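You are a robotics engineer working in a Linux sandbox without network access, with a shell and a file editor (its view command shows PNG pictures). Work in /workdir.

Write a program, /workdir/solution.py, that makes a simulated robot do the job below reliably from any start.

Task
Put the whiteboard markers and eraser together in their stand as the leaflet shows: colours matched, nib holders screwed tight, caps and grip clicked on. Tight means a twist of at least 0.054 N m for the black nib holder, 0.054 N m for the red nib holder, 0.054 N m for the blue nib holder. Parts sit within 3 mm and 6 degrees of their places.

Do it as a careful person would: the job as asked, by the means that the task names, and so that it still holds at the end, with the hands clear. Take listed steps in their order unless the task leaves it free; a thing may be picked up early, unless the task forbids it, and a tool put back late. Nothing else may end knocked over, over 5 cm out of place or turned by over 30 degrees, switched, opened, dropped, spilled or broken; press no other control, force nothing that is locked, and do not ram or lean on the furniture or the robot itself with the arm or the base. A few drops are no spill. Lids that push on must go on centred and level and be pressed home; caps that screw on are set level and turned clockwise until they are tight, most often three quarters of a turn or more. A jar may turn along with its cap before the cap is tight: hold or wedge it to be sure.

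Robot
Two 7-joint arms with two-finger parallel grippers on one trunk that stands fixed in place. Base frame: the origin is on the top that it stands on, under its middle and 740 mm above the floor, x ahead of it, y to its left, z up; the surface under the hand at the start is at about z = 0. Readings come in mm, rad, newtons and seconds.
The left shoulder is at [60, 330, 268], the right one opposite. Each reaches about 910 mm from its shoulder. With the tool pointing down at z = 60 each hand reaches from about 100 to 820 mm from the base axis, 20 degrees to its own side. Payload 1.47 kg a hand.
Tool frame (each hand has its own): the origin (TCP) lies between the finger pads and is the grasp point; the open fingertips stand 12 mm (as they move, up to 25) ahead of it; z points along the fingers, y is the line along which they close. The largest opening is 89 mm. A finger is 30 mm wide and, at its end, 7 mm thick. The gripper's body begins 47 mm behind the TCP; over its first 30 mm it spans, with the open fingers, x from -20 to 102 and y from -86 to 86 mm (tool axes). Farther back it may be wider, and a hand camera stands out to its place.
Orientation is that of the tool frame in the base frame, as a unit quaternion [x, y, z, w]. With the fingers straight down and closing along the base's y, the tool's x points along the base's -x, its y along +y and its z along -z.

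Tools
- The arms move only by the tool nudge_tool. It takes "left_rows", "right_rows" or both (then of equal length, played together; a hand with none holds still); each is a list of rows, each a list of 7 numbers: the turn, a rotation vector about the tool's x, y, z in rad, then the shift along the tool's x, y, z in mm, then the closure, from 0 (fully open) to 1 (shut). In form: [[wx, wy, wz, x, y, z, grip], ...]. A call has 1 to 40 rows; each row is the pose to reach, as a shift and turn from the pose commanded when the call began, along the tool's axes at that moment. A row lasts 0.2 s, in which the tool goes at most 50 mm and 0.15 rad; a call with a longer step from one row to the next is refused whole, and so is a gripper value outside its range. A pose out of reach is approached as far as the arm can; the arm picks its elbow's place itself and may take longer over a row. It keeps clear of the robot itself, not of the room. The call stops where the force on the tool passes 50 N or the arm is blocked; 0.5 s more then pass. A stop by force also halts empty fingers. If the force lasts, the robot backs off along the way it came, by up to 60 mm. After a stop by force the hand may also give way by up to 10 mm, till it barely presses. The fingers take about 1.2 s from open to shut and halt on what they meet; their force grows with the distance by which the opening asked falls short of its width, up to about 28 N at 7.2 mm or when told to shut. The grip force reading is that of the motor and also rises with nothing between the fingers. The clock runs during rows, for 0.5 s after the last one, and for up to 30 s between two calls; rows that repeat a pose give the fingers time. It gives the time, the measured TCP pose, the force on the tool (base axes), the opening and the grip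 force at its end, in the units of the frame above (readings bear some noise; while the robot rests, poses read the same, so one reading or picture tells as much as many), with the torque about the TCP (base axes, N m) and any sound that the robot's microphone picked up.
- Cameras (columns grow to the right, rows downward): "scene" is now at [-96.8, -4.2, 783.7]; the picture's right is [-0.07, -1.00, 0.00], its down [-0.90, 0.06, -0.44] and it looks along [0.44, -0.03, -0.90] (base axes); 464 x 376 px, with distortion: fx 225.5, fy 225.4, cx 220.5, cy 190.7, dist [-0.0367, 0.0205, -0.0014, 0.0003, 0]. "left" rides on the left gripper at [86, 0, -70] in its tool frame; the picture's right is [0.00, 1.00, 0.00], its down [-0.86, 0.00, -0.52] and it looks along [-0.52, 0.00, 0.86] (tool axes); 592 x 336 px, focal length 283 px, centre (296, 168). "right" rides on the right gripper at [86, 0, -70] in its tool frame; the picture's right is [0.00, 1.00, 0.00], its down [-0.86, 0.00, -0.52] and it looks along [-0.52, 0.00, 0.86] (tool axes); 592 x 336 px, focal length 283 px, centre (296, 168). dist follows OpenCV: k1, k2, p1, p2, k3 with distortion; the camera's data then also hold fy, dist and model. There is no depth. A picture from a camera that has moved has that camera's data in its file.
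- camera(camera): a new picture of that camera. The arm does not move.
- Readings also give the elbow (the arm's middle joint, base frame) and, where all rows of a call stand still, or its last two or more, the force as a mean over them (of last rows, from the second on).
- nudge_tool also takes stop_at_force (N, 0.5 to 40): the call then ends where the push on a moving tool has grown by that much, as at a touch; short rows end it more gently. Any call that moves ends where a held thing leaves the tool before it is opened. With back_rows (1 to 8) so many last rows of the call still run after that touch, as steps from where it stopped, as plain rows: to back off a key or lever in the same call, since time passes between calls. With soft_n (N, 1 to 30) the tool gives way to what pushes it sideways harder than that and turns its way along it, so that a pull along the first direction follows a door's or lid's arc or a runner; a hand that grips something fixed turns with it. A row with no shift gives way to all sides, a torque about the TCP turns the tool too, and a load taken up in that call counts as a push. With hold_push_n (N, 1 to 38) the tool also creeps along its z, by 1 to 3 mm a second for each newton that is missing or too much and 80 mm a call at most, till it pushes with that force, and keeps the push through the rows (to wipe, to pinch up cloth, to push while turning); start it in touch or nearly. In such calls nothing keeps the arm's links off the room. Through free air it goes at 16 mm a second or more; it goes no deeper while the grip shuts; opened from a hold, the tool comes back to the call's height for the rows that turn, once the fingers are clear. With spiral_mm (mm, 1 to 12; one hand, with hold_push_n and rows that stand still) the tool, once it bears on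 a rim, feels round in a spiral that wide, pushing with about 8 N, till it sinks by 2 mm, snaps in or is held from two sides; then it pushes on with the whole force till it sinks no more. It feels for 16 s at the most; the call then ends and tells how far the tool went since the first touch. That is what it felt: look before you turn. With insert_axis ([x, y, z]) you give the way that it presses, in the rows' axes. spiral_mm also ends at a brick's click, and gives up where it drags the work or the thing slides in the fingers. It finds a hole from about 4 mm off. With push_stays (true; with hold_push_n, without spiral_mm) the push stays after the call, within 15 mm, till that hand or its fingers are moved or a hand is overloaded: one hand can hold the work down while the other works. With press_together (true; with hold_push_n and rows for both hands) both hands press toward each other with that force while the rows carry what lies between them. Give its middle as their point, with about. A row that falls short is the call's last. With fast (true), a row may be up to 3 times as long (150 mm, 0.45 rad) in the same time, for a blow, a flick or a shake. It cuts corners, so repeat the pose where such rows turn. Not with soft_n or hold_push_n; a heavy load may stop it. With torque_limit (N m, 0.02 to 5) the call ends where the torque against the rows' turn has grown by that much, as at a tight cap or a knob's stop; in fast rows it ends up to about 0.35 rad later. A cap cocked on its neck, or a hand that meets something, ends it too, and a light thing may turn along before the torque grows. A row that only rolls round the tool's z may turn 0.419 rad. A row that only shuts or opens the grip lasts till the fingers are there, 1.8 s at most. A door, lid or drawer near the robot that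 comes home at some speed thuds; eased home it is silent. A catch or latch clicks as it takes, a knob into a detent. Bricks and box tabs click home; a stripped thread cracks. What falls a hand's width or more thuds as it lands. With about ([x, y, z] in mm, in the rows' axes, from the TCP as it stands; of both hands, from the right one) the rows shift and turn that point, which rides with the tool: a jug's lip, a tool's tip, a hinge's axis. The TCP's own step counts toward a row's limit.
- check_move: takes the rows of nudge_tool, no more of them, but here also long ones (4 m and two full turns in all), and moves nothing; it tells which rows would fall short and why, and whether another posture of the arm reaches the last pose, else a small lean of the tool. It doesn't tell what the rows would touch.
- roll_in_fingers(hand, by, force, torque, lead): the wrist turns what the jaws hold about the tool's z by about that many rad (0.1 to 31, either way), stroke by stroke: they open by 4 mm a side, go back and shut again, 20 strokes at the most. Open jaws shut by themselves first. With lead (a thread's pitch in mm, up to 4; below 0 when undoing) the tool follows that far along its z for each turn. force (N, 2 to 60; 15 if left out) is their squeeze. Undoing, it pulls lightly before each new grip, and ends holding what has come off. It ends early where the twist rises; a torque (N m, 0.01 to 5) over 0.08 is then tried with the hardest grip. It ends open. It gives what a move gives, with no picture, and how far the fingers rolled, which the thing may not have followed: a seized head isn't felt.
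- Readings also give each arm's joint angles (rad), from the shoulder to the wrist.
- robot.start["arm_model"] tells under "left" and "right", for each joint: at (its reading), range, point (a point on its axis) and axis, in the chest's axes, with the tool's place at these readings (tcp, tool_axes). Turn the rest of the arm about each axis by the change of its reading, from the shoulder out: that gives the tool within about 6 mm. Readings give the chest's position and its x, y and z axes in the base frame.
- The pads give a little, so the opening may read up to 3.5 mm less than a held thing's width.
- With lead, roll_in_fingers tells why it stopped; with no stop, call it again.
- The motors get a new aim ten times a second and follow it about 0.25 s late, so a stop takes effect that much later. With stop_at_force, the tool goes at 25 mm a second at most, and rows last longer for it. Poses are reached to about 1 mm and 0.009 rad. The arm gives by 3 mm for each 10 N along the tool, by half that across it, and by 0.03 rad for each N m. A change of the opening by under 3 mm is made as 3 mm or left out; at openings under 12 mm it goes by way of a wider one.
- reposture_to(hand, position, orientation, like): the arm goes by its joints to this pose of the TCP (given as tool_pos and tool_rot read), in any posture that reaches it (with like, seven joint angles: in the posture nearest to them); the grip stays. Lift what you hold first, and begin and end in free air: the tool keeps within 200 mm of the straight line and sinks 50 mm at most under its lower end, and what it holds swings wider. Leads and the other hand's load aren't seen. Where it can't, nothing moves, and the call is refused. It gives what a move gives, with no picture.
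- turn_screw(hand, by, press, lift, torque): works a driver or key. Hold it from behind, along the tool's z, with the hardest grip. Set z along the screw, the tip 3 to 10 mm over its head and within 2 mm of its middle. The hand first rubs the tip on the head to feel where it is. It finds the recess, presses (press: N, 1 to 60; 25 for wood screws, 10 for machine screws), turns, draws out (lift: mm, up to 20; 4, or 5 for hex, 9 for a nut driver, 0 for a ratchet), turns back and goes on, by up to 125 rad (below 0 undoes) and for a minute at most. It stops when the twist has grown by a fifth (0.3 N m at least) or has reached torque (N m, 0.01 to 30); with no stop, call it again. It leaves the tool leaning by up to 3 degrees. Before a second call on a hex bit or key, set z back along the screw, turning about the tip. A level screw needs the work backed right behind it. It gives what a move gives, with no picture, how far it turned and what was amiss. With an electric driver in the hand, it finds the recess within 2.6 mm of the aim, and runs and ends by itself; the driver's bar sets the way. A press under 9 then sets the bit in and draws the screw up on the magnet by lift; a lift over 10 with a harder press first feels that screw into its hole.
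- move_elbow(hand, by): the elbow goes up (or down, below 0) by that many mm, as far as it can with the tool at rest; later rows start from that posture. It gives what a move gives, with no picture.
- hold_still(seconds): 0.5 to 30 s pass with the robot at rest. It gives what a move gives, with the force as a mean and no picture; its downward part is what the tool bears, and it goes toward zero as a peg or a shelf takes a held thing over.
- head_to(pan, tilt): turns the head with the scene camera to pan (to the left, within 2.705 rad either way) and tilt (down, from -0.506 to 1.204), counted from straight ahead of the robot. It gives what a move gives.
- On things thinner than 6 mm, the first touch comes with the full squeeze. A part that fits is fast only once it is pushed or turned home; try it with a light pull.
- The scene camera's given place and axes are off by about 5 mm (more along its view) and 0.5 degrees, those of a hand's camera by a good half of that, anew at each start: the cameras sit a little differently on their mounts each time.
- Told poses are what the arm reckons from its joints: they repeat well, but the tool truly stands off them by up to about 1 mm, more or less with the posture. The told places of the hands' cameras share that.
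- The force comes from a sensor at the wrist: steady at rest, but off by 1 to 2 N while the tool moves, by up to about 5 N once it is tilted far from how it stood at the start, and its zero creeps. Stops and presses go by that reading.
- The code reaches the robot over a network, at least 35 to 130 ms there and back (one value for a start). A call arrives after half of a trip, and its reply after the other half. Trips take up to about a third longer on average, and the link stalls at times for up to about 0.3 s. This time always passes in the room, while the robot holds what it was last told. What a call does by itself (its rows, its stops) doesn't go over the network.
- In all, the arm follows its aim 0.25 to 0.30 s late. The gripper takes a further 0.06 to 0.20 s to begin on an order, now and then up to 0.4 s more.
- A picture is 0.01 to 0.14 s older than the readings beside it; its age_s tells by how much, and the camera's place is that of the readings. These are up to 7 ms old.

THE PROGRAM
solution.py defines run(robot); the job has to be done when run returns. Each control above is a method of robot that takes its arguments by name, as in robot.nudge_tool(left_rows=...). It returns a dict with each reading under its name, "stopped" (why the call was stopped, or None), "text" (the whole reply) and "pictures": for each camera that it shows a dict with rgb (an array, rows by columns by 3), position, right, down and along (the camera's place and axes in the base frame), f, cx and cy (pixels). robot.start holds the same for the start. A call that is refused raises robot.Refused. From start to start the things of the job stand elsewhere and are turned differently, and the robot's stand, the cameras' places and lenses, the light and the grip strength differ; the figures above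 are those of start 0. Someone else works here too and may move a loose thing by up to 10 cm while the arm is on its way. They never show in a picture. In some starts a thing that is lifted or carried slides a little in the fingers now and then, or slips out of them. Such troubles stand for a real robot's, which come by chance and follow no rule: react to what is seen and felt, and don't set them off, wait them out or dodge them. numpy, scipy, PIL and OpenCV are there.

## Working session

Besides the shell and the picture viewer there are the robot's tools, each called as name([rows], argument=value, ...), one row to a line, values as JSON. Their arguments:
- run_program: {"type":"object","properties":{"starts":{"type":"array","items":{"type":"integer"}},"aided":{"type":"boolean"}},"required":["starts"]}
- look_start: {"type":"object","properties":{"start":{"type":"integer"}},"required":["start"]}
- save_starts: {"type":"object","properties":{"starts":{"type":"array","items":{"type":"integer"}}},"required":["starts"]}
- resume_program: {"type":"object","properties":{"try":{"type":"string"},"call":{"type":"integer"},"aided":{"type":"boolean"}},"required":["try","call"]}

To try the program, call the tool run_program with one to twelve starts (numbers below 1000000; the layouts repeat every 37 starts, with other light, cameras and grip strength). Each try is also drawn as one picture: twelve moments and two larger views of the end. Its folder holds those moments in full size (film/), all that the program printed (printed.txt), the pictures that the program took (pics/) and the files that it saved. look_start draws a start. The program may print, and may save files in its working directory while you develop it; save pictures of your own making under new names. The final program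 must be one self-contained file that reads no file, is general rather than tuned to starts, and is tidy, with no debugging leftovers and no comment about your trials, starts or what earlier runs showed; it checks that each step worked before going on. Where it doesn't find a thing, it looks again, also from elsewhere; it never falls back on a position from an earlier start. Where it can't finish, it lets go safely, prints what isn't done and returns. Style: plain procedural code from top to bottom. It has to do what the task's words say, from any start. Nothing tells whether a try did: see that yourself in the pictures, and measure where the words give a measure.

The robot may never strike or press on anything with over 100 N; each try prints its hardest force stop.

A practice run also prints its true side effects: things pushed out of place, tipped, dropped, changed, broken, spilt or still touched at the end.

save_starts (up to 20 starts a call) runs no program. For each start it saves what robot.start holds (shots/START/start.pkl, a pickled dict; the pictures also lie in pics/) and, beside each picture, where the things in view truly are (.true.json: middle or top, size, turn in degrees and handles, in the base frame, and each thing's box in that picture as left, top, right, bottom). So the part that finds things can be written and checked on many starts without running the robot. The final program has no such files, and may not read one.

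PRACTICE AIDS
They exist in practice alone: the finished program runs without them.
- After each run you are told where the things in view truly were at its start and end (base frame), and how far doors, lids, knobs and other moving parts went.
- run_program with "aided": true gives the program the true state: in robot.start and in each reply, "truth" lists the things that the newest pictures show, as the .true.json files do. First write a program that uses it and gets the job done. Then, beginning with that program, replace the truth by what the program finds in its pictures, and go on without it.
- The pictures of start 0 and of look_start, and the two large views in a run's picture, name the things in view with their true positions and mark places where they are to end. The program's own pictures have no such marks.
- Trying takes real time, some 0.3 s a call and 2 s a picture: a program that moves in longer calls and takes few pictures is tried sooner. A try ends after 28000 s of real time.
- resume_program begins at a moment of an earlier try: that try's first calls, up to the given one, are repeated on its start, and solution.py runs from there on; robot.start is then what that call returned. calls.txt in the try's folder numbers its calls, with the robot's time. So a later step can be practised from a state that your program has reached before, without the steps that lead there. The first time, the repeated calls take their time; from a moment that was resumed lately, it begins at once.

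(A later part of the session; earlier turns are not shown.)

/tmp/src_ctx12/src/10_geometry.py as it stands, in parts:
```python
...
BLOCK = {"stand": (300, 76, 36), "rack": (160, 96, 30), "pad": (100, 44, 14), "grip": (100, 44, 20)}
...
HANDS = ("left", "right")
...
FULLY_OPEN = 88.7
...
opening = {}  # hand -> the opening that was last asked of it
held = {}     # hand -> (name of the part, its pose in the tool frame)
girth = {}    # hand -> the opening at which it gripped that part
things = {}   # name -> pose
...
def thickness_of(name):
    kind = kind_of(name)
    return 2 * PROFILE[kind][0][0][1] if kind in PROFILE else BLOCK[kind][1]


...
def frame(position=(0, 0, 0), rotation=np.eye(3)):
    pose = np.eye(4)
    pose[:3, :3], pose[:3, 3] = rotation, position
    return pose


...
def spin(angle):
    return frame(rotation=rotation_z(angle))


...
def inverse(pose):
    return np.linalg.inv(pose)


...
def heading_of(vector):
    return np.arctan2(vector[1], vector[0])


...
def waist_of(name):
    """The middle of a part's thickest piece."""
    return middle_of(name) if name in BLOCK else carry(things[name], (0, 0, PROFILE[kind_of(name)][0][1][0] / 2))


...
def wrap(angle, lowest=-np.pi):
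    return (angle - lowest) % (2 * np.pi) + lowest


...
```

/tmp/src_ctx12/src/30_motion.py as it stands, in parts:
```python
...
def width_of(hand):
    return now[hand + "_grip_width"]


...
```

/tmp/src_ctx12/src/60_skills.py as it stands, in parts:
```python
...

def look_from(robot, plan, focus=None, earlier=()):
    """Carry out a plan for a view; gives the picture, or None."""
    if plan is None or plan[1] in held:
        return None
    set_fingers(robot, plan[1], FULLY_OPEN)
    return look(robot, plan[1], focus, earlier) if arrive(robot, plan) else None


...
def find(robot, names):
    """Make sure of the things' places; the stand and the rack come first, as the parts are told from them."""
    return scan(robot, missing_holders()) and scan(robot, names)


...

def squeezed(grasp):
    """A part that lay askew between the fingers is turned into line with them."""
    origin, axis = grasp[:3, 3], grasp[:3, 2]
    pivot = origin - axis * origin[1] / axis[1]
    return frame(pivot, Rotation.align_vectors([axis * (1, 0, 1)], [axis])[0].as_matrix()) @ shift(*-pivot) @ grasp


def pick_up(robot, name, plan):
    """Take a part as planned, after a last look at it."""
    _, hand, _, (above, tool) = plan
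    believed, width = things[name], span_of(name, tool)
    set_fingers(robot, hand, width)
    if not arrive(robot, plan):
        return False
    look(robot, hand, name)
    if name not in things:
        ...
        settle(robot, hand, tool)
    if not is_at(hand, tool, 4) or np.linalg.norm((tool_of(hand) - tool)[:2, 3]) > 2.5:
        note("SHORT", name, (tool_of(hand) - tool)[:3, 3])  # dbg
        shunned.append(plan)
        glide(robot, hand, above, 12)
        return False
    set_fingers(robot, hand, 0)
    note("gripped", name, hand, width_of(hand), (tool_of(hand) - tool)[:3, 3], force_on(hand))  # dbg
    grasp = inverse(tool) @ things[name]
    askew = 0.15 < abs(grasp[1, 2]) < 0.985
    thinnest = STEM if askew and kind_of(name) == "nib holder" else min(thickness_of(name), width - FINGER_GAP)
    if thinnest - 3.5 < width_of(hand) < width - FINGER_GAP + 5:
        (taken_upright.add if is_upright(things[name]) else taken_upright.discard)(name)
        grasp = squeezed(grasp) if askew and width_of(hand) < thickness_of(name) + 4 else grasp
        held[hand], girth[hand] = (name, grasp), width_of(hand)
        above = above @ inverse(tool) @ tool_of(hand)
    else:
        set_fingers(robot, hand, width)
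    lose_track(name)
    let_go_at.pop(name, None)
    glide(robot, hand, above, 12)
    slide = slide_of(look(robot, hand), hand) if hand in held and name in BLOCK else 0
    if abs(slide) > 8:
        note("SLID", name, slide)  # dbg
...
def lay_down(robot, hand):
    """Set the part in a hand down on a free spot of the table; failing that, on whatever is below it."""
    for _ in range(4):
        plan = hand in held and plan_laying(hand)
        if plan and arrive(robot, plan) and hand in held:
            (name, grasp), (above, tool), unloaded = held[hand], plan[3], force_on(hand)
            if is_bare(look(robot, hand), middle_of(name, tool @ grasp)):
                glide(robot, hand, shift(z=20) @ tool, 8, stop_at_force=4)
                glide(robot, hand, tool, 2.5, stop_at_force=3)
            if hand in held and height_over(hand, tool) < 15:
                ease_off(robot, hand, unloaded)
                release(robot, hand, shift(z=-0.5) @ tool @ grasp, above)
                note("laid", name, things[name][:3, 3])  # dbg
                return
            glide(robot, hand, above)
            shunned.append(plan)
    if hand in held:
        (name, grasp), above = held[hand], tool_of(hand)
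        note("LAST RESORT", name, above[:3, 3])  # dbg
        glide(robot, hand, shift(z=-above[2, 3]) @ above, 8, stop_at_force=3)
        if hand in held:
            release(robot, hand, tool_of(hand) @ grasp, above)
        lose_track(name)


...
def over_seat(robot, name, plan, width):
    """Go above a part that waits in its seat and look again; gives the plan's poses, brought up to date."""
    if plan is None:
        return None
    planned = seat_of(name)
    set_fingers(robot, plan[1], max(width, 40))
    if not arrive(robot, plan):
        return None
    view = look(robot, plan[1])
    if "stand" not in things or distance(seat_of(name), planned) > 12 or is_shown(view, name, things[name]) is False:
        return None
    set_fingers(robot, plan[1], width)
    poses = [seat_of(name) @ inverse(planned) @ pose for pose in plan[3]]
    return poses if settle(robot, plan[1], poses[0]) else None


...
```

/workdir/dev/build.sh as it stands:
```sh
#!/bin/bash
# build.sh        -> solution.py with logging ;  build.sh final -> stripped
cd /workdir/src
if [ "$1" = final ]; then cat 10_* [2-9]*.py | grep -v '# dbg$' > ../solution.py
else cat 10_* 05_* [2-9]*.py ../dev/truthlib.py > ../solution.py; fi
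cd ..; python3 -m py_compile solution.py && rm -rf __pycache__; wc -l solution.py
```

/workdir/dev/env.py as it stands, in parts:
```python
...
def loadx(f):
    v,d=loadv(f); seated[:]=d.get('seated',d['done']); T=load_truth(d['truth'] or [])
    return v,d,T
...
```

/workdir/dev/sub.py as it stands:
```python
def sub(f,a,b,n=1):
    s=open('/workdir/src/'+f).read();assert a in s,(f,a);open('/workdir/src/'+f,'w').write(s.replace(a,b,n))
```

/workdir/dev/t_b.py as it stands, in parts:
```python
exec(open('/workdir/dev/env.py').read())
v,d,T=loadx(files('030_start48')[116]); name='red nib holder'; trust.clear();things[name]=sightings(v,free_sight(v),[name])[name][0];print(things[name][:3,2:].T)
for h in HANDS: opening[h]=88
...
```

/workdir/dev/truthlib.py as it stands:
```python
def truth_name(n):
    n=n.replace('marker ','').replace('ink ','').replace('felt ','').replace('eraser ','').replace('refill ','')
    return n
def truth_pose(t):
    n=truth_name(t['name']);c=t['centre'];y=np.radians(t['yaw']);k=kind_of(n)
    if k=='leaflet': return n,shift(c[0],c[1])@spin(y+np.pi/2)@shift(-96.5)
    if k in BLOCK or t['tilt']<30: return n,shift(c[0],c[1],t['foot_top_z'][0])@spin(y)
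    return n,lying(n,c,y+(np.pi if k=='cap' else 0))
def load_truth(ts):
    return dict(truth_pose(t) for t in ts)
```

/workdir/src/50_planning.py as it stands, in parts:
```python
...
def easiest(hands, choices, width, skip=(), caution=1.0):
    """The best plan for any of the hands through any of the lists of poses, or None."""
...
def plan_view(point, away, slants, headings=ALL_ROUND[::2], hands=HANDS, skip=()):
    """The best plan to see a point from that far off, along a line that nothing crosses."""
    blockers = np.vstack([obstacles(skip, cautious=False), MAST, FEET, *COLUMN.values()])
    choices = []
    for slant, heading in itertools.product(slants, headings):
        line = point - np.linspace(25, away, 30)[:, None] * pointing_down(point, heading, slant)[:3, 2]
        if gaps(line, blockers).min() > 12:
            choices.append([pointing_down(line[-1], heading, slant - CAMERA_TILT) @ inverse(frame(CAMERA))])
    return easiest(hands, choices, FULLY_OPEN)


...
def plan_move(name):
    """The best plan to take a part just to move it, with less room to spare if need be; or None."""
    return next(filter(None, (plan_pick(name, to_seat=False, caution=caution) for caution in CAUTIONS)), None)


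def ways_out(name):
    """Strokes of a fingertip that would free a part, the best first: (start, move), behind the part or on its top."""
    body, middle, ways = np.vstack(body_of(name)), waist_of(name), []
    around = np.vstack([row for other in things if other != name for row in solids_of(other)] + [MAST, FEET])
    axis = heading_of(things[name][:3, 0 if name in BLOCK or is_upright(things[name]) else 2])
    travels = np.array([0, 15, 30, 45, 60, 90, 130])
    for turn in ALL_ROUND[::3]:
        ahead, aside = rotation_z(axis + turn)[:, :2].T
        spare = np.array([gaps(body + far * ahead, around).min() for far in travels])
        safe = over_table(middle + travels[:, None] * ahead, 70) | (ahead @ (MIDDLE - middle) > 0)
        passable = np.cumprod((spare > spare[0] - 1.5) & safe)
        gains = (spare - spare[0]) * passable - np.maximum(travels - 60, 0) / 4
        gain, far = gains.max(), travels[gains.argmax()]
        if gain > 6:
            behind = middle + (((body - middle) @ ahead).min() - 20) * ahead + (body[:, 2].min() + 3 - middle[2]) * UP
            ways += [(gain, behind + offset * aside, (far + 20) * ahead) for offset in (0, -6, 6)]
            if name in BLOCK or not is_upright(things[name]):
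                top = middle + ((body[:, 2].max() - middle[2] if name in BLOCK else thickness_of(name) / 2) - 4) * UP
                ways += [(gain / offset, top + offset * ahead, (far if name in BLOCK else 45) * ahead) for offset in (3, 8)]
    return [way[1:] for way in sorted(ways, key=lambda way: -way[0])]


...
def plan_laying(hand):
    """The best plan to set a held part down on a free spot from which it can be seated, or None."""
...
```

```bash
cd /workdir; for s in 442 479 516 553 627 664; do echo "== $s"; awk '/RAKE FIRST/{f=1} f' runs/054_start$s/log.txt | grep -v "hold \|follow\|picture\|noted\|refused\|tracked\|find \|off the way" | sed 's/np.float64//g; s/  */ /g; s/red nib holder//' | cut -c1-130 | head -22; done
```

```text
== 442
 52.9 RAKE FIRST 1
 52.9 plan  right (4.8, (1.5), (1.5)) [ 51.64 -242.16 9.1 ] [ 0.96 0.06 -0.26]
 71.5 rake  [-0.21 -0. 2.24] [-0.1 0. 1.4] [-2.8 44.91 0. ] [-0.53 -0.65 -0.54]
 73.9 raked  [-0.21 -0.11 2.14] [ 0.2 -0.3 0.8]
 93.6 plan  left (4.5, (0.93), (0.93)) [ 52.76 -240.94 9.1 ] [ 0.97 0. -0.26]
 119.5 rake  [0.17 0.17 1.64] [-0.2 0. 1.5] [-0.07 45. 0. ] [-0.57 -0.62 -0.54]
 121.8 raked  [-0.16 0.37 1.54] [ 0.1 -0.2 0.5]
 146.6 plan  left (4.5, (0.96), (0.96)) [ 52.79 -241.26 9.1 ] [ 0.97 0. -0.26]
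 171.1 rake  [ 0.13 -0.02 0.04] [0.4 1.1 2.5] [-0.21 45. 0. ] [-0.4 -0.74 -0.54]
 173.7 raked  [ 0.13 -0.02 -0.46] [0.2 0.4 0.8]
 195.6 plan  right (4.8, (1.56), (1.56)) [ 52.06 -244.96 9.1 ] [ 0.96 0.14 -0.26]
 208.9 rake  [-0.5 -0.39 2.84] [0.1 0.6 1. ] [-6.62 44.51 0. ] [-0.48 -0.69 -0.54]
 211.5 raked  [-0.28 0.7 3.04] [ 0.5 0.8 -0.5]
 219.9 plan  left (4.8, (1.61), (1.61)) [ 52.52 -250.97 9.1 ] [ 0.92 0.29 -0.26]
 231.7 not arrived left [ 1.3 0.41 0.12 2.18 1.83 0.69 -2.51] [ 1.2 0.27 0.25 2.26 1.81 0.68 -2.43]
 231.7 plan  left (4.8, (1.7), (1.7)) [ 52.52 -250.97 9.1 ] [ 0.92 0.29 -0.26]
 242.9 no way right [-1.53 0.1 -0.07 1.55 0.01 1.35 2.8 ] [ 0.96 -0.73 1.61 2.77 0.35 1.45 2.44]
 242.9 not arrived right [ 0.96 -0.73 1.61 2.77 0.35 1.45 2.44] [-1.53 0.1 -0.07 1.55 0.01 1.35 2.8 ]
 242.9 plan  left (4.8, (1.67), (1.67)) [ 52.52 -250.97 9.1 ] [ 0.92 0.29 -0.26]
 254.9 not arrived right [-2.39 0.86 -1.49 2.72 0.46 1.55 2.37] [-2.45 0.9 -1.71 2.47 0.25 1.8 2.29]
 254.9 plan  left (4.8, (1.67), (1.67)) [ 52.52 -250.97 9.1 ] [ 0.92 0.29 -0.26]
 283.7 rake  [0.19 0.05 0.54] [-0.1 0.9 0.7] [-13.48 42.93 0. ] [ 0.67 -0.51 -0.54]
== 479
 56.0 RAKE FIRST 0
 56.0 plan  left (3.9, (1.04), (1.04)) [ 27.34 -238.01 9.1 ] [-0.94 0.23 -0.26]
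 76.4 moved  [ 48.01 -242.97 14.79] [ 29.64 -241.87 14.79]
 76.4 plan  right (4.8, (1.49), (1.49)) [ 50.81 -240.01 9.1 ] [ 0.96 0.08 -0.26]
 103.0 gripped  right 14.5 [-0.66 2.43 0.82] [-3.3 3.8 3.7]
 104.8 LAST RESORT  [ 51.3 -177.3 73.7]
 126.5 FREE 2
== 516
 76.9 RAKE FIRST 1
 76.9 plan  right (4.8, (1.5), (1.5)) [ 53.05 -241.21 9.1 ] [ 0.96 0.07 -0.26]
 105.0 rake  [-0.43 -0.2 1.74] [-1.1 -1.1 2.3] [-3.11 44.89 0. ] [-0.56 -0.63 -0.54]
 107.5 raked  [-0.12 0.21 1.44] [-0.8 -1.4 1.4]
 129.1 plan  left (4.5, (0.93), (0.93)) [ 53.04 -238.07 9.1 ] [ 0.97 -0.02 -0.26]
 152.3 rake  [-0.74 0.19 3.34] [0.3 0.7 0.3] [ 0.91 44.99 0. ] [ 0.72 -0.44 -0.54]
 154.7 raked  [-0.45 0.1 2.84] [0.4 0.5 0. ]
 173.4 plan  left (4.5, (1.07), (1.07)) [ 53.35 -238.89 9.1 ] [ 0.97 0.03 -0.26]
 198.4 rake  [-0.55 0.04 1.54] [-0.8 -1.4 3. ] [-1.44 44.98 0. ] [-0.56 -0.63 -0.54]
 201.0 raked  [-0.31 0.26 1.44] [-0.9 -1.4 1.4]
 216.2 plan  left (4.5, (0.9), (0.9)) [ 52.27 -240.81 9.1 ] [ 0.97 0.02 -0.26]
 237.2 rake  [-0.53 0.12 2.14] [-1.1 -1.5 1.8] [-0.81 44.99 0. ] [-0.55 -0.64 -0.54]
 239.7 raked  [-0.12 0.53 2.24] [-0.8 -1.4 1.2]
 254.8 plan  left (4.5, (0.88), (0.88)) [ 52.12 -239.17 9.1 ] [ 0.97 0.02 -0.26]
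 278.9 rake  [-0.39 0.08 1.94] [-1.1 -1.2 3.1] [-1.08 44.99 0. ] [-0.55 -0.64 -0.54]
 281.3 raked  [-0.61 -0.21 1.74] [-0.9 -1.3 1.4]
 309.8 plan  right (4.8, (1.47), (1.47)) [ 53.57 -242.92 9.1 ] [ 0.96 0.13 -0.26]
 318.6 not arrived left [0.94 0.45 0.65 2.17 1.17 0.23 1.26] [0.99 0.32 0.57 2.26 1.19 0.3 1.25]
 318.6 plan  right (4.8, (1.47), (1.47)) [ 53.57 -242.92 9.1 ] [ 0.96 0.13 -0.26]
 326.6 plan  right (4.8, (1.48), (1.48)) [ 48.67 -241.13 9.1 ] [ 0.96 0.09 -0.26]
 358.2 rake  [-0.38 -0.18 1.84] [-0.9 -1.2 1.7] [-4.25 44.8 0. ] [-0.47 -0.7 -0.54]
 360.6 raked  [-0.63 -0.47 2.14] [-0.9 -1.2 1.3]
== 553
 47.6 RAKE FIRST 0
 47.6 plan  right (4.8, (1.48), (1.48)) [ 52.38 -242.43 9.1 ] [ 0.96 0.05 -0.26]
 74.2 gripped  right 14.1 [-0.8 3.29 0.42] [-0.7 4.5 1.4]
 76.0 LAST RESORT  [ 50.9 -177.9 73. ]
 98.8 FREE 1
== 627
 21.4 RAKE FIRST 0
 21.4 plan  right (4.8, (1.42), (1.42)) [ 51.3 -240.72 9.1 ] [ 0.96 0.07 -0.26]
 41.1 gripped  right 14.0 [-0.47 2.61 0.62] [-2.4 3.9 2.9]
 42.9 LAST RESORT  [ 49.4 -177.5 72.4]
 65.2 FREE 1
== 664
 25.4 RAKE FIRST 0
 25.4 plan  left (4.62, (0.96), (0.96)) [ 52.39 -239.16 9.1 ] [ 0.96 0.05 -0.26]
 38.4 SHORT  [ 0.95 -0.07 66.79]
 39.3 plan  left (4.62, (1.56), (1.56)) [ 50.93 -240.68 9.1 ] [ 0.96 0.05 -0.26]
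 40.6 no way left [ 0.82 0.44 0.83 2.19 -1.82 0.48 -1.25] [ 1.28 0.33 0.32 2.18 -1.76 0.3 -1.19]
 40.6 not arrived left [ 1.28 0.33 0.32 2.18 -1.76 0.3 -1.19] [ 0.82 0.44 0.83 2.19 -1.82 0.48 -1.25]
 40.6 plan  right (4.8, (1.41), (1.41)) [ 50.93 -240.68 9.1 ] [ 0.96 0.05 -0.26]
 43.8 no way left [ 0.82 0.44 0.83 2.19 -1.82 0.48 -1.25] [-1.6 0.1 0. 1.55 0. 1.35 -1.25]
 43.8 no way left [ 0.82 0.44 0.83 2.19 -1.82 0.48 -1.25] [-1.6 -0.25 0. 1.55 0. 1.7 -1.25]
 74.3 gripped  right 38.0 [-0.65 -0.06 0.92] [-0.6 1.1 -0.4]
 83.8 lost rack
 83.8 search rack 0.50 [328. 372.] []
 83.8 bare 0.061 8409.0
 85.0 LAST RESORT  [273.6 231.1 99.7]
 107.3 search rack 0.85 [340. 376.] [array([0.82, 0.89, 1. ])]
 107.3 FREE 3
```

```bash
cd /workdir; sed -n 1,442p src/45_recognition.py | grep -n "^def " ; grep -n "def follow_holder\|def lose_track\|def take_stock" -A42 src/45_recognition.py | cut -d- -f2- | grep -v "# dbg" | head -130; awk '$1>=80 && $1<=108' runs/054_start664/log.txt | cut -c1-160 | head -20
```

```text
3:def lose_track(name, keep_in_rack=False):
13:def range_of(view, points):
17:def beside(view, names):
24:def well_seen(view, cells):
31:def is_bare(view, point):
38:def place_holder(name, pose):
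47:def template_of(name):
65:def match_holder(view, name, pose):
80:def steepness(view, point):
84:def follow_holder(view, name):
104:def leaflet_foot():
108:def follow_leaflet(view):
118:def find_holders(views):
130:def missing_holders():
134:def sort_rack(view):
151:def top_of(name):
155:def table_sight(view):
165:def free_sight(view):
182:def patch_of(view, name, pose):
186:def overlap(patch, blob, seen):
191:def level_at(point):
199:def centre_of(mask):
204:def pale(view):
208:def paleness(view, patch):
212:def has_band(view, pose):
217:def explain(view, seen, blob, name):
243:def sightings(view, seen, names):
270:def end_for_end(name, pose):
275:def is_gone(view, seen, name, found):
287:def taken_by(view, found):
291:def note_on_end(view, name):
304:def note_on_stand(view):
316:def note_parts(view, focus):
348:def hollowness(view, name, facing):
359:def note_part(view, name, pose):
379:def slide_of(view, hand):
390:def in_front_of(view, point):
396:def is_shown(view, name, pose):
418:def note_returns(view):
431:def take_stock(views, focus=None):
3:def lose_track(name, keep_in_rack=False):
    trust.pop(name, None)
    if name in things:
        last_seen[name] = things.pop(name)[:3, 3]
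    if name in seated:
        seated.remove(name)
    if name in racked and not keep_in_rack:
        racked.remove(name)


def range_of(view, points):
    return np.linalg.norm(points - view["pose"][:3, 3], axis=-1)


def beside(view, names):
    """The pixels that show neither these things, nor the robot, nor what it holds."""
    pieces = [piece for name in names if name in things for piece in body_of(name)]
    pieces += [piece for hand, (name, grasp) in held.items() for piece in body_of(name, tool_of(hand) @ grasp)]
    return view["seen"] * (1 - covered(view, pieces, 3))


def well_seen(view, cells):
    """Whether a small part on each of these spots of the table would have been found."""
    seen = beside(view, ["stand", "rack", "leaflet"] + seated + racked)
    around = [sample(seen, project(view, cells + offset)[None])[0] > 0.9 for offset in box((-12, 12), (-12, 12), [0])]
    return np.all(around, 0) & (range_of(view, cells) < FAR)


def is_bare(view, point):
    """Whether a picture shows nothing but wood round a spot of the table."""
    around = covered(view, [rings([(0, 55)], *point[:2])]) * beside(view, [])
    return (around * (view["maps"]["wood"] < 0.2)).sum() <= 0.06 * around.sum()


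def place_holder(name, pose):
    """Note where the stand or the rack is, and with it all that stands in it."""
    things[name] = pose
    for part in seated if name == "stand" else []:
        things[part] = seat_of(part) if part in done else waiting_pose_of(part)
    for part in racked if name == "rack" else []:
        things[part] = slot_of(part)

-
84:def follow_holder(view, name):
    """Bring the place of the stand or the rack up to date, or give it up where the picture tells against it."""
    believed, top = things[name], carry(things[name], (0, 0, BLOCK[name][2]))
    pose, support, agreement, sight = match_holder(view, name, believed)
    away, steep = range_of(view, top), steepness(view, top)
    if sight < (0.1 if away < 260 and steep > 0.8 and support > 0.85 else 0.2) or away > FAR or steep < 0.3:
        return
    if support > (0.45 if agreement > 0.8 else 0.55) and agreement > 0.7:
        if (away < NEAR and steep > 0.55) or distance(pose, believed) > 6:
            place_holder(name, pose)
    elif sight > 0.3 and (support < 0.3 or agreement < (0.7 if sight > 0.5 and away < NEAR else 0.6)):
        lose_track(name)
        for part in racked if name == "rack" else []:
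            lose_track(part, keep_in_rack=True)
            tints.pop(slots[part], None)


def leaflet_foot():
    return carry(things["leaflet"], box([0], np.linspace(-1, 1, 5) * LEAFLET_WIDTH / 2, [0]))


def follow_leaflet(view):
    """Bring the leaflet's place up to date where a picture shows a good part of its edge from near by."""
    believed = things["leaflet"]
    if range_of(view, leaflet_foot()).min() < NEAR:
        seen = beside(view, [name for name in things if name != "leaflet"])
        pose, support, sight = fit(view, shape_of("leaflet"), believed, believed, (6, 6, 0, 0, 0, 0.02), seen, (12, 8, 5, 3, 2))
        if support > 0.6 and sight > 0.08:
            things["leaflet"] = pose


def find_holders(views):
    """Search the pictures for the stand and the rack, as far as they are missing."""
    for name in missing_holders():
        masked = [dict(view, seen=beside(view, ["leaflet", "stand"])) for view in views]
        score, rough = search(masked, template_of(name), 4, np.radians(np.arange(0, 360, 3)))
        matches = [match_holder(view, name, rough) for view in masked if score > 0.35]
        matches = [match for match in matches if match[1] > 0.55 and match[2] > 0.75 and match[3] > 0.45]
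        if matches:
-
431:def take_stock(views, focus=None):
    """Bring what is known of the things up to date with the last of these pictures."""
    for name in [name for name in ("stand", "rack") if name in things and (name == "stand" or racked)]:
        follow_holder(views[-1], name)
    find_holders(views)
    if "leaflet" in things:
        follow_leaflet(views[-1])
    if racked and "rack" in things:
        sort_rack(views[-1])
    if not missing_holders():
        note_returns(views[-1])
        note_parts(views[-1], focus)
  80.6       hold red nib holder [-0.53  7.08  2.09] -0 w 38.0 reposture_to
  82.4       hold red nib holder [0.24 6.69 1.97] 0 w 38.0 reposture_to
  83.8       hold red nib holder [-0.36  6.96  2.13] 0 w 38.0 reposture_to
  83.8 picture 8 right
  83.8    follow rack [ 0.62 -0.46] 0.2 sup 0.59 agr 0.69 sight 0.67 r 242 steep 0.75
  83.8 lost rack
  83.8 search rack 0.50 [328. 372.] []
  83.8    bare 0.061 8409.0
  85.0       hold red nib holder [-0.05  6.97  2.4 ] 0 w 38.0 nudge_tool
  85.0 LAST RESORT red nib holder [273.6 231.1  99.7]
  89.2       hold red nib holder [0.22 7.57 1.93] 0 w 38.0 nudge_tool
  92.1 find 1 rack spot [325. 375.  10.] doubt 1734
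 107.3 picture 9 left
 107.3 search rack 0.85 [340. 376.] [array([0.82, 0.89, 1.  ])]
 107.3    noted red nib holder ['[1.2 0.3 0.1]'] r 268  
 107.3 FREE 3
```

```bash
cd /workdir; cat > /tmp/e.py <<'E'
exec(open('/workdir/dev/sub.py').read())
sub('50_planning.py','''    return easiest(hands, choices, FULLY_OPEN)''','''    return easiest([hand for hand in hands if hand not in held], choices, FULLY_OPEN)''')
sub('30_motion.py' if 'def look_from' in open('/workdir/src/30_motion.py').read() else '60_skills.py','''    if plan is None or plan[1] in held:''','''    if plan is None:''')
sub('60_skills.py','''plan = hand in held and plan_laying(hand)''','''plan = hand in held and find(robot, []) and hand in held and plan_laying(hand)''')
sub('50_planning.py','''ways += [(gain / offset, top + offset * ahead, (far if name in BLOCK else 45) * ahead) for offset in (3, 8)]''','''ways += [(gain / rank, top + offset * ahead, (far if name in BLOCK else 45) * ahead)
                         for rank, offset in ((2, -8), (3, -3), (5, 3), (8, 8))]''')
s=open('/workdir/src/60_skills.py').read()
a=s.index('def squeezed'); b=s.index('def pick_up')
s=s[:a]+'''def squeezed(name, tool):
    """The pose of a part that lay askew between the fingers, once they have turned it into line with them."""
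    turn = wrap(2 * (heading_of(tool[:3, 1]) - heading_of(things[name][:3, 2])) + np.pi) / 2
    return frame(waist_of(name)) @ spin(turn) @ frame(-waist_of(name)) @ things[name]


'''+s[b:]
open('/workdir/src/60_skills.py','w').write(s)
sub('60_skills.py','''    grasp = inverse(tool) @ things[name]
    askew = 0.15 < abs(grasp[1, 2]) < 0.985
''','''    askew = 0.15 < abs(tool[:3, 1] @ things[name][:3, 2]) < 0.985
''')
sub('60_skills.py','''        grasp = squeezed(grasp) if askew and width_of(hand) < thickness_of(name) + 4 else grasp
        held[hand], girth[hand] = (name, grasp), width_of(hand)
''','''        pose = squeezed(name, tool) if askew and width_of(hand) < thickness_of(name) + 4 else things[name]
        held[hand], girth[hand] = (name, inverse(tool) @ pose), width_of(hand)
''')
E
python3 /tmp/e.py; cat > /tmp/a.py <<'E'
exec(open('/workdir/dev/env.py').read())
v,d,T=loadx('/workdir/runs/051_start442/v028.pkl'); name='red nib holder'
for h in HANDS: opening[h]=88
p=plan_move(name); tool=p[3][1]; q=squeezed(name,tool); print((inverse(tool)@q)[:3,2].round(2), (inverse(tool)@things[name])[:3,2].round(2),q[:3,3],things[name][:3,3])
held[p[1]]=name,inverse(tool)@q; things.pop(name); r=plan_laying(p[1]); print(r and r[0])
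E
python3 /tmp/a.py
```

```text
[-0.56  0.    0.83] [-0.02  0.93  0.36] [  35.82 -232.87   14.79] [  29.8  -241.5    14.79]
1.5542032448818313
```

```bash
cd /workdir; dev/build.sh; cat dev/sum.sh
```

```text
2325 solution.py
#!/bin/bash
# sum.sh run : only the unusual lines of every start of a run
for d in /workdir/runs/$1_start*; do echo "--- $(basename $d) pics $(ls $d/v*.pkl | wc -l) taps $(grep -c ' tap ' $d/log.txt) finds $(grep -c ' find ' $d/log.txt)"
grep -E "calibrate [a-z]* 0\.[0-6]|LOST|SHORT|NOT IN|LAST|moved|touched|returned| lost |gone|refused|not arr|off the way|no way|laid|FINAL|screwed.*False|None \(|\* .*stopped" $d/log.txt | sed 's/np.float64//g; s/  */ /g; s/stopped in row [0-9]* //; s/; the commanded pose is now the measured one//; s/nudge_tool//' | cut -c1-${W:-100} | head -${N:-14}
grep -E " (felt|down|press) " $d/log.txt | sed -E 's/\[ */[/g; s/  */ /g; s/nib holder/nib/; s/(black|red|blue) //' | awk '{ if($2=="felt") printf "f%s%s ", $4, ($3=="True"?"":"!"); else if($2=="down") {gsub(/\]/,"",$7); printf "%s%.0f ", substr($3,1,3), $7} else {gsub(/\]/,"",$6); printf "P%.0f ", $6} } END {print ""}' | cut -c1-400
done
```

run_program(starts=[482,483,484,489,492,494,498,511,515,701], aided=true)

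```text
start 482: the program ran to its end; ended at 1688 s after 1110 calls; force stops 0; side effects: none; picture: runs/055_start482/film.png
truly, at the start (base frame, mm): marker stand middle [186.0, -234.0, 18.0], turned 97.0 degrees; black marker barrel middle [183.0, -515.0, 48.0], turned 89.0 degrees; black ink cartridge middle [128.0, -459.0, 49.0], turned 89.0 degrees; red marker barrel middle [184.0, -460.0, 48.0], turned 89.0 degrees; red ink cartridge middle [126.0, -569.0, 49.0], turned 89.0 degrees; blue marker barrel middle [182.0, -570.0, 48.0], turned 89.0 degrees; blue ink cartridge middle [127.0, -514.0, 49.0], turned 89.0 degrees; felt pad middle [376.0, -12.0, 9.0], turned -101.0 degrees; black nib holder middle [158.0, -39.0, 9.0], turned -176.0 degrees; black marker cap middle [93.0, 80.0, 11.0], turned -17.0 degrees; red nib holder middle [79.0, -38.0, 9.0], turned 167.0 degrees; red marker cap middle [-35.0, -108.0, 11.0], turned -61.0 degrees; blue nib holder middle [350.0, 114.0, 9.0], turned -47.0 degrees; blue marker cap middle [11.0, -234.0, 11.0], turned 88.0 degrees; eraser grip middle [190.0, 88.0, 10.0], turned -58.0 degrees; refill rack middle [155.0, -515.0, 15.0], turned 89.0 degrees
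truly, at the end (base frame, mm): marker stand middle [186.0, -232.0, 18.0], turned 97.0 degrees; black marker barrel middle [192.0, -352.0, 51.0], turned 113.0 degrees; red marker barrel middle [185.0, -295.0, 51.0], turned 124.0 degrees; blue marker barrel middle [178.0, -237.0, 51.0], turned 25.0 degrees; felt pad middle [175.0, -144.0, 40.0], turned 97.0 degrees; black nib holder middle [192.0, -352.0, 110.0], turned -49.0 degrees; black marker cap middle [192.0, -352.0, 123.0], turned -46.0 degrees; red nib holder middle [185.0, -295.0, 114.0], turned 123.0 degrees; red marker cap middle [-35.0, -108.0, 11.0], turned -61.0 degrees; blue nib holder middle [178.0, -237.0, 110.0], turned -151.0 degrees; blue marker cap middle [178.0, -237.0, 123.0], turned 69.0 degrees; eraser grip middle [175.0, -144.0, 55.0], turned 96.0 degrees
Not done: red nib holder, red cap

start 483: the program ran to its end; ended at 1149 s after 737 calls; force stops 0; side effects: none; picture: runs/055_start483/film.png
truly, at the start (base frame, mm): marker stand middle [262.0, 80.0, 18.0], turned -87.0 degrees; black marker barrel middle [245.0, 365.0, 48.0], turned -107.0 degrees; black ink cartridge middle [283.0, 297.0, 49.0], turned -107.0 degrees; red marker barrel middle [229.0, 313.0, 48.0], turned -107.0 degrees; red ink cartridge middle [314.0, 402.0, 49.0], turned -107.0 degrees; blue marker barrel middle [261.0, 418.0, 48.0], turned -107.0 degrees; blue ink cartridge middle [299.0, 350.0, 49.0], turned -107.0 degrees; felt pad middle [411.0, 86.0, 9.0], turned -159.0 degrees; black nib holder middle [204.0, -290.0, 9.0], turned -76.0 degrees; black marker cap middle [195.0, -205.0, 11.0], turned -133.0 degrees; red nib holder middle [261.0, -196.0, 9.0], turned 86.0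 degrees; red marker cap middle [273.0, -307.0, 11.0], turned -6.0 degrees; blue nib holder middle [343.0, -353.0, 9.0], turned -92.0 degrees; eraser grip middle [413.0, -55.0, 10.0], turned 1.0 degrees; leaflet middle [604.0, -14.0, 133.0], turned -86.0 degrees; refill rack middle [272.0, 357.0, 15.0], turned -107.0 degrees
truly, at the end (base frame, mm): marker stand middle [262.0, 80.0, 18.0], turned -87.0 degrees; black marker barrel middle [264.0, 200.0, 51.0], turned 63.0 degrees; red marker barrel middle [266.0, 142.0, 51.0], turned 89.0 degrees; blue marker barrel middle [269.0, 84.0, 51.0], turned -18.0 degrees; felt pad middle [265.0, -8.0, 40.0], turned -87.0 degrees; black marker cap middle [264.0, 200.0, 123.0], turned -160.0 degrees; red marker cap middle [266.0, 142.0, 123.0], turned 78.0 degrees; blue nib holder middle [269.0, 84.0, 110.0], turned 117.0 degrees; blue marker cap middle [269.0, 84.0, 123.0], turned 15.0 degrees; eraser grip middle [265.0, -8.0, 55.0], turned -87.0 degrees
The markers and the eraser are together in their stand.

start 484: the program ran to its end; ended at 1345 s after 850 calls; force stops 0; side effects: none; picture: runs/055_start484/film.png
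truly, at the start (base frame, mm): marker stand middle [247.0, 171.0, 18.0], turned -17.0 degrees; black marker barrel middle [225.0, 400.0, 48.0], turned -76.0 degrees; black ink cartridge middle [292.0, 360.0, 49.0], turned -76.0 degrees; red marker barrel middle [238.0, 347.0, 48.0], turned -76.0 degrees; red ink cartridge middle [266.0, 467.0, 49.0], turned -76.0 degrees; blue marker barrel middle [212.0, 454.0, 48.0], turned -76.0 degrees; blue ink cartridge middle [279.0, 413.0, 49.0], turned -76.0 degrees; felt pad middle [321.0, -64.0, 9.0], turned -31.0 degrees; black nib holder middle [397.0, -274.0, 9.0], turned 85.0 degrees; black marker cap middle [152.0, 57.0, 11.0], turned 30.0 degrees; red nib holder middle [37.0, -100.0, 9.0], turned 127.0 degrees; red marker cap middle [383.0, -155.0, 11.0], turned -43.0 degrees; blue nib holder middle [266.0, 49.0, 9.0], turned -51.0 degrees; blue marker cap middle [428.0, -28.0, 11.0], turned 16.0 degrees; eraser grip middle [282.0, -224.0, 10.0], turned 138.0 degrees; leaflet middle [589.0, 151.0, 133.0], turned -90.0 degrees
truly, at the end (base frame, mm): marker stand middle [247.0, 171.0, 18.0], turned -17.0 degrees; black marker barrel middle [134.0, 213.0, 51.0], turned -141.0 degrees; red marker barrel middle [190.0, 196.0, 51.0], turned -162.0 degrees; blue marker barrel middle [245.0, 180.0, 51.0], turned 73.0 degrees; felt pad middle [330.0, 145.0, 40.0], turned 163.0 degrees; black marker cap middle [134.0, 213.0, 123.0], turned -37.0 degrees; red marker cap middle [190.0, 196.0, 123.0], turned -32.0 degrees; blue marker cap middle [245.0, 180.0, 123.0], turned -44.0 degrees; eraser grip middle [330.0, 145.0, 55.0], turned 163.0 degrees
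The markers and the eraser are together in their stand.

start 489: the program ran to its end; ended at 1305 s after 882 calls; force stops 0; side effects: none; picture: runs/055_start489/film.png
truly, at the start (base frame, mm): marker stand middle [458.0, -174.0, 18.0], turned -172.0 degrees; black marker barrel middle [182.0, 310.0, 48.0], turned -65.0 degrees; black ink cartridge middle [257.0, 284.0, 49.0], turned -65.0 degrees; red marker barrel middle [206.0, 261.0, 48.0], turned -65.0 degrees; red ink cartridge middle [210.0, 384.0, 49.0], turned -65.0 degrees; blue marker barrel middle [159.0, 360.0, 48.0], turned -65.0 degrees; blue ink cartridge middle [233.0, 334.0, 49.0], turned -65.0 degrees; felt pad middle [376.0, 86.0, 9.0], turned 21.0 degrees; black nib holder middle [165.0, -281.0, 9.0], turned 75.0 degrees; black marker cap middle [80.0, -177.0, 11.0], turned 26.0 degrees; red nib holder middle [211.0, 47.0, 9.0], turned -176.0 degrees; red marker cap middle [199.0, -18.0, 11.0], turned 114.0 degrees; blue nib holder middle [2.0, -85.0, 9.0], turned 142.0 degrees; blue marker cap middle [131.0, 168.0, 11.0], turned -109.0 degrees; eraser grip middle [304.0, -303.0, 10.0], turned -11.0 degrees; leaflet middle [582.0, 139.0, 133.0], turned -89.0 degrees
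truly, at the end (base frame, mm): marker stand middle [455.0, -175.0, 18.0], turned -172.0 degrees; black marker barrel middle [576.0, -167.0, 51.0], turned 94.0 degrees; red marker barrel middle [518.0, -175.0, 51.0], turned 24.0 degrees; blue marker barrel middle [461.0, -182.0, 51.0], turned -102.0 degrees; felt pad middle [369.0, -186.0, 40.0], turned -172.0 degrees; black marker cap middle [576.0, -167.0, 123.0], turned -85.0 degrees; red marker cap middle [518.0, -175.0, 123.0], turned -176.0 degrees; blue nib holder middle [461.0, -182.0, 110.0], turned -112.0 degrees; blue marker cap middle [461.0, -182.0, 123.0], turned 114.0 degrees; eraser grip middle [369.0, -186.0, 55.0], turned 8.0 degrees
The markers and the eraser are together in their stand.

start 492: the program ran to its end; ended at 1107 s after 722 calls; force stops 0; side effects: none; picture: runs/055_start492/film.png
truly, at the start (base frame, mm): marker stand middle [137.0, 77.0, 18.0], turned 81.0 degrees; black marker barrel middle [302.0, 337.0, 48.0], turned -69.0 degrees; black ink cartridge middle [374.0, 306.0, 49.0], turned -69.0 degrees; red marker barrel middle [322.0, 286.0, 48.0], turned -69.0 degrees; red ink cartridge middle [335.0, 409.0, 49.0], turned -69.0 degrees; blue ink cartridge middle [355.0, 357.0, 49.0], turned -69.0 degrees; felt pad middle [370.0, 67.0, 9.0], turned -5.0 degrees; black nib holder middle [284.0, -158.0, 9.0], turned -48.0 degrees; black marker cap middle [302.0, -58.0, 11.0], turned 150.0 degrees; red nib holder middle [402.0, -88.0, 9.0], turned -110.0 degrees; red marker cap middle [401.0, -186.0, 11.0], turned 87.0 degrees; blue nib holder middle [58.0, -148.0, 9.0], turned -49.0 degrees; blue marker cap middle [265.0, 105.0, 11.0],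 turned -151.0 degrees; eraser grip middle [155.0, -250.0, 10.0], turned 173.0 degrees; refill rack middle [328.0, 347.0, 15.0], turned -69.0 degrees; leaflet middle [608.0, 204.0, 133.0], turned -81.0 degrees
truly, at the end (base frame, mm): marker stand middle [137.0, 78.0, 18.0], turned 81.0 degrees; black marker barrel middle [110.0, -40.0, 51.0], turned 144.0 degrees; blue marker barrel middle [129.0, 75.0, 51.0], turned -100.0 degrees; felt pad middle [152.0, 164.0, 40.0], turned 81.0 degrees; black marker cap middle [110.0, -40.0, 123.0], turned 4.0 degrees; red marker cap middle [120.0, 18.0, 123.0], turned -13.0 degrees; blue marker cap middle [129.0, 75.0, 123.0], turned -9.0 degrees; eraser grip middle [152.0, 164.0, 55.0], turned -99.0 degrees
The markers and the eraser are together in their stand.

start 494: the program ran to its end; ended at 1470 s after 962 calls; force stops 0; side effects: none; picture: runs/055_start494/film.png
truly, at the start (base frame, mm): marker stand middle [329.0, -253.0, 18.0], turned 101.0 degrees; black marker barrel middle [154.0, -68.0, 48.0], turned -82.0 degrees; black ink cartridge middle [217.0, -114.0, 49.0], turned -82.0 degrees; red marker barrel middle [161.0, -122.0, 48.0], turned -82.0 degrees; red ink cartridge middle [202.0, -5.0, 49.0], turned -82.0 degrees; blue marker barrel middle [146.0, -13.0, 48.0], turned -82.0 degrees; blue ink cartridge middle [209.0, -60.0, 49.0], turned -82.0 degrees; felt pad middle [431.0, -549.0, 9.0], turned -4.0 degrees; black nib holder middle [209.0, -497.0, 9.0], turned -159.0 degrees; black marker cap middle [463.0, -444.0, 11.0], turned -163.0 degrees; red nib holder middle [32.0, -569.0, 9.0], turned -48.0 degrees; red marker cap middle [142.0, -214.0, 11.0],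 turned 55.0 degrees; blue nib holder middle [185.0, -322.0, 9.0], turned 164.0 degrees; blue marker cap middle [55.0, -439.0, 11.0], turned -36.0 degrees; eraser grip middle [306.0, -491.0, 10.0], turned 153.0 degrees; leaflet middle [529.0, -79.0, 133.0], turned -85.0 degrees
truly, at the end (base frame, mm): marker stand middle [324.0, -252.0, 18.0], turned 98.0 degrees; black marker barrel middle [334.0, -371.0, 51.0], turned 39.0 degrees; red marker barrel middle [325.0, -314.0, 51.0], turned 85.0 degrees; blue marker barrel middle [317.0, -257.0, 51.0], turned 107.0 degrees; felt pad middle [310.0, -164.0, 40.0], turned -82.0 degrees; black marker cap middle [334.0, -371.0, 123.0], turned -101.0 degrees; red marker cap middle [325.0, -314.0, 123.0], turned -82.0 degrees; blue nib holder middle [317.0, -257.0, 110.0], turned -80.0 degrees; blue marker cap middle [317.0, -257.0, 123.0], turned 77.0 degrees; eraser grip middle [310.0, -164.0, 55.0], turned -81.0 degrees
The markers and the eraser are together in their stand.

start 498: the program ran to its end; ended at 1125 s after 700 calls; force stops 0; side effects: none; picture: runs/055_start498/film.png
truly, at the start (base frame, mm): marker stand middle [271.0, -41.0, 18.0], turned 80.0 degrees; black marker barrel middle [241.0, 268.0, 48.0], turned -73.0 degrees; black ink cartridge middle [311.0, 232.0, 49.0], turned -73.0 degrees; red marker barrel middle [257.0, 216.0, 48.0], turned -73.0 degrees; red ink cartridge middle [278.0, 337.0, 49.0], turned -73.0 degrees; blue marker barrel middle [225.0, 321.0, 48.0], turned -73.0 degrees; blue ink cartridge middle [295.0, 285.0, 49.0], turned -73.0 degrees; felt pad middle [408.0, 0.0, 9.0], turned -2.0 degrees; black nib holder middle [173.0, -287.0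, 9.0], turned -48.0 degrees; black marker cap middle [347.0, -279.0, 11.0], turned 164.0 degrees; red nib holder middle [52.0, -194.0, 9.0], turned -89.0 degrees; red marker cap middle [106.0, -23.0, 11.0], turned -132.0 degrees; blue nib holder middle [167.0, -224.0, 9.0], turned -125.0 degrees; blue marker cap middle [319.0, -339.0, 11.0], turned 88.0 degrees; eraser grip middle [491.0, -218.0, 10.0], turned 46.0 degrees; leaflet middle [630.0, 89.0, 133.0], turned -79.0 degrees
truly, at the end (base frame, mm): marker stand middle [271.0, -41.0, 18.0], turned 80.0 degrees; black marker barrel middle [243.0, -158.0, 51.0], turned -85.0 degrees; red marker barrel middle [252.0, -101.0, 51.0], turned 39.0 degrees; blue marker barrel middle [263.0, -44.0, 51.0], turned 143.0 degrees; felt pad middle [286.0, 45.0, 40.0], turned 80.0 degrees; black nib holder middle [243.0, -158.0, 110.0], turned -103.0 degrees; black marker cap middle [243.0, -158.0, 123.0], turned -42.0 degrees; red nib holder middle [252.0, -101.0, 110.0], turned -156.0 degrees; red marker cap middle [252.0, -101.0, 123.0], turned 139.0 degrees; blue nib holder middle [263.0, -44.0, 110.0], turned 173.0 degrees; blue marker cap middle [263.0, -44.0, 123.0], turned 152.0 degrees; eraser grip middle [286.0, 45.0, 55.0], turned 80.0 degrees
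The markers and the eraser are together in their stand.

start 511: the program ran to its end; ended at 1397 s after 857 calls; force stops 0; side effects: none; picture: runs/055_start511/film.png
truly, at the start (base frame, mm): marker stand middle [83.0, 155.0, 18.0], turned 24.0 degrees; black marker barrel middle [194.0, 411.0, 48.0], turned -87.0 degrees; black ink cartridge middle [253.0, 359.0, 49.0], turned -87.0 degrees; red marker barrel middle [197.0, 356.0, 48.0], turned -87.0 degrees; red ink cartridge middle [246.0, 469.0, 49.0], turned -87.0 degrees; blue marker barrel middle [191.0, 466.0, 48.0], turned -87.0 degrees; blue ink cartridge middle [249.0, 414.0, 49.0], turned -87.0 degrees; felt pad middle [203.0, -339.0, 9.0], turned -66.0 degrees; black nib holder middle [205.0, -78.0, 9.0], turned -110.0 degrees; black marker cap middle [79.0, -43.0, 11.0], turned -148.0 degrees; red nib holder middle [3.0, -224.0, 9.0], turned -174.0 degrees; red marker cap middle [193.0, -232.0, 11.0], turned 155.0 degrees; blue nib holder middle [275.0, -120.0, 9.0], turned -131.0 degrees; blue marker cap middle [261.0, -10.0, 11.0], turned -6.0 degrees; eraser grip middle [83.0, -133.0, 10.0], turned 54.0 degrees; leaflet middle [431.0, 179.0, 133.0], turned -89.0 degrees
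truly, at the end (base frame, mm): marker stand middle [81.0, 156.0, 18.0], turned 23.0 degrees; black marker barrel middle [-33.0, 117.0, 51.0], turned -58.0 degrees; red marker barrel middle [21.0, 140.0, 51.0], turned 168.0 degrees; blue marker barrel middle [74.0, 162.0, 51.0], turned -40.0 degrees; felt pad middle [162.0, 190.0, 40.0], turned 23.0 degrees; black marker cap middle [-33.0, 117.0, 123.0], turned 9.0 degrees; red marker cap middle [21.0, 140.0, 123.0], turned -35.0 degrees; blue marker cap middle [74.0, 162.0, 123.0], turned -21.0 degrees; eraser grip middle [162.0, 190.0, 55.0], turned -157.0 degrees
The markers and the eraser are together in their stand.

start 515: the program ran to its end; ended at 1378 s after 884 calls; force stops 0; side effects: none; picture: runs/055_start515/film.png
truly, at the start (base frame, mm): marker stand middle [200.0, -194.0, 18.0], turned 106.0 degrees; black marker barrel middle [143.0, 159.0, 48.0], turned -84.0 degrees; black ink cartridge middle [205.0, 110.0, 49.0], turned -84.0 degrees; red marker barrel middle [149.0, 104.0, 48.0], turned -84.0 degrees; red ink cartridge middle [193.0, 219.0, 49.0], turned -84.0 degrees; blue marker barrel middle [137.0, 213.0, 48.0], turned -84.0 degrees; blue ink cartridge middle [199.0, 165.0, 49.0], turned -84.0 degrees; felt pad middle [359.0, -60.0, 9.0], turned 159.0 degrees; black nib holder middle [370.0, -292.0, 9.0], turned 93.0 degrees; black marker cap middle [268.0, -443.0, 11.0], turned -62.0 degrees; red nib holder middle [206.0, -404.0, 9.0], turned 10.0 degrees; red marker cap middle [138.0, -407.0, 11.0], turned -158.0 degrees; blue nib holder middle [446.0, -261.0, 9.0], turned 4.0 degrees; blue marker cap middle [330.0, -568.0, 11.0], turned 63.0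 degrees; eraser grip middle [410.0, -439.0, 10.0], turned 149.0 degrees; leaflet middle [599.0, -215.0, 133.0], turned -90.0 degrees
truly, at the end (base frame, mm): marker stand middle [200.0, -194.0, 18.0], turned 106.0 degrees; black marker barrel middle [226.0, -311.0, 51.0], turned -67.0 degrees; red marker barrel middle [210.0, -256.0, 51.0], turned 1.0 degrees; blue marker barrel middle [194.0, -200.0, 51.0], turned -32.0 degrees; felt pad middle [175.0, -110.0, 40.0], turned -74.0 degrees; black marker cap middle [226.0, -311.0, 123.0], turned 56.0 degrees; red marker cap middle [210.0, -256.0, 123.0], turned 139.0 degrees; blue nib holder middle [194.0, -200.0, 110.0], turned -158.0 degrees; blue marker cap middle [194.0, -200.0, 123.0], turned 102.0 degrees; eraser grip middle [175.0, -110.0, 55.0], turned -74.0 degrees
The markers and the eraser are together in their stand.

start 701: the program ran to its end; ended at 1465 s after 876 calls; force stops 1, the hardest at 50 N; side effects: none; picture: runs/055_start701/film.png
truly, at the start (base frame, mm): marker stand middle [252.0, -91.0, 18.0], turned -93.0 degrees; black marker barrel middle [312.0, 390.0, 48.0], turned -121.0 degrees; black ink cartridge middle [332.0, 314.0, 49.0], turned -121.0 degrees; red marker barrel middle [284.0, 343.0, 48.0], turned -121.0 degrees; red ink cartridge middle [388.0, 409.0, 49.0], turned -121.0 degrees; blue marker barrel middle [340.0, 438.0, 48.0], turned -121.0 degrees; blue ink cartridge middle [360.0, 362.0, 49.0], turned -121.0 degrees; felt pad middle [422.0, -103.0, 9.0], turned -114.0 degrees; black nib holder middle [463.0, -256.0, 9.0], turned 2.0 degrees; black marker cap middle [80.0, -86.0, 11.0], turned 87.0 degrees; red nib holder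 middle [51.0, -242.0, 9.0], turned 4.0 degrees; red marker cap middle [110.0, 47.0, 11.0], turned 58.0 degrees; blue nib holder middle [325.0, -338.0, 9.0], turned 93.0 degrees; blue marker cap middle [162.0, 86.0, 11.0], turned -114.0 degrees; eraser grip middle [419.0, 83.0, 10.0], turned 112.0 degrees; leaflet middle [635.0, -4.0, 133.0], turned -90.0 degrees
truly, at the end (base frame, mm): marker stand middle [252.0, -91.0, 18.0], turned -93.0 degrees; black marker barrel middle [265.0, 29.0, 51.0], turned 25.0 degrees; red marker barrel middle [263.0, -29.0, 51.0], turned 148.0 degrees; blue marker barrel middle [260.0, -87.0, 51.0], turned -82.0 degrees; felt pad middle [247.0, -178.0, 40.0], turned -93.0 degrees; black marker cap middle [265.0, 29.0, 123.0], turned 27.0 degrees; red nib holder middle [36.0, -247.0, 9.0], turned 34.0 degrees; red marker cap middle [110.0, 47.0, 11.0], turned 58.0 degrees; blue nib holder middle [260.0, -87.0, 110.0], turned 25.0 degrees; blue marker cap middle [260.0, -87.0, 123.0], turned 144.0 degrees; eraser grip middle [247.0, -178.0, 55.0], turned 87.0 degrees
Not done: red nib holder, red cap
```

```bash
cd /workdir; awk '/===== red nib/{f=1} /===== blue nib/{f=0} /===== black cap/{f=0} f' runs/055_start482/log.txt | grep -v "hold \|follow\|picture\|noted\|refused\|tracked\|find \|bear\|tap \|hard \|turned" | sed 's/np.float64//g; s/  */ /g; s/red nib holder//' | cut -c1-170 | head -50
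```

```text
 780.6 ===== 
 780.6 plan  None (0.0, (0.39), (0.86))
 795.6 hollow black cap 0.76 0.85
 803.7 gripped  right 20.3 [ 0.46 0.71 -0.25] [ 0.7 0. -0.2]
 809.3 bare 0.000 22365.0
 818.4 laid  [ 336.34 -143.59 14.79]
 818.4 plan  right (0.0, (0.49), (0.89))
 830.7 gripped  right 20.3 [ 0.16 0.45 -0.61] [ 0.7 -0.2 0. ]
 845.3 felt True 2.2 [1.1 0.1 1.4]
 850.2 down nib holder True [ 0.11 0.97 -0.6 ] [0.1 0.3 1.7] 20.3
 886.8 shown  0.97
 893.5 stroke  left 0.0 of 2.1 14.4 [ 0. -0.1 0.3] [ 1.43 0.66 -0.08 1.38 0.06 1.11 2.66] [('barrel', 135.0, [8.0, 94.0], 1), ('holder', 3.0, [93.0, 137.0], 1)]
 902.1 stroke  left 2.1 of 2.1 14.1 [0.4 0. 1.6] [ 1.43 0.65 -0.07 1.38 0.05 1.11 2.66] [('barrel', 130.0, [8.0, 94.0], 1), ('holder', -117.0, [92.0, 136.0], 1)]
 910.6 screwed  False [('barrel', 124.0, [8.0, 94.0], 0), ('holder', 123.0, [92.0, 136.0], 0)]
 919.5 shown  0.95
 919.5 shown  0.95
 919.5 shown  0.94
 919.5 shown  0.94
1085.9 ===== 
1085.9 shown  1.00
1085.9 shown  1.00
1085.9 shown  1.00
1085.9 shown  1.00
1085.9 shown  1.00
1658.7 ===== 
1673.6 shown  0.99
1673.6 shown  1.00
1673.6 shown  0.99
1673.6 shown  0.99
1673.6 ===== red cap
1673.6 shown black cap 0.97
1679.0 shown grip 1.00
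1687.6 FINAL (' 0.8/4.0 red cap 272.1/-94.5', 12)
```

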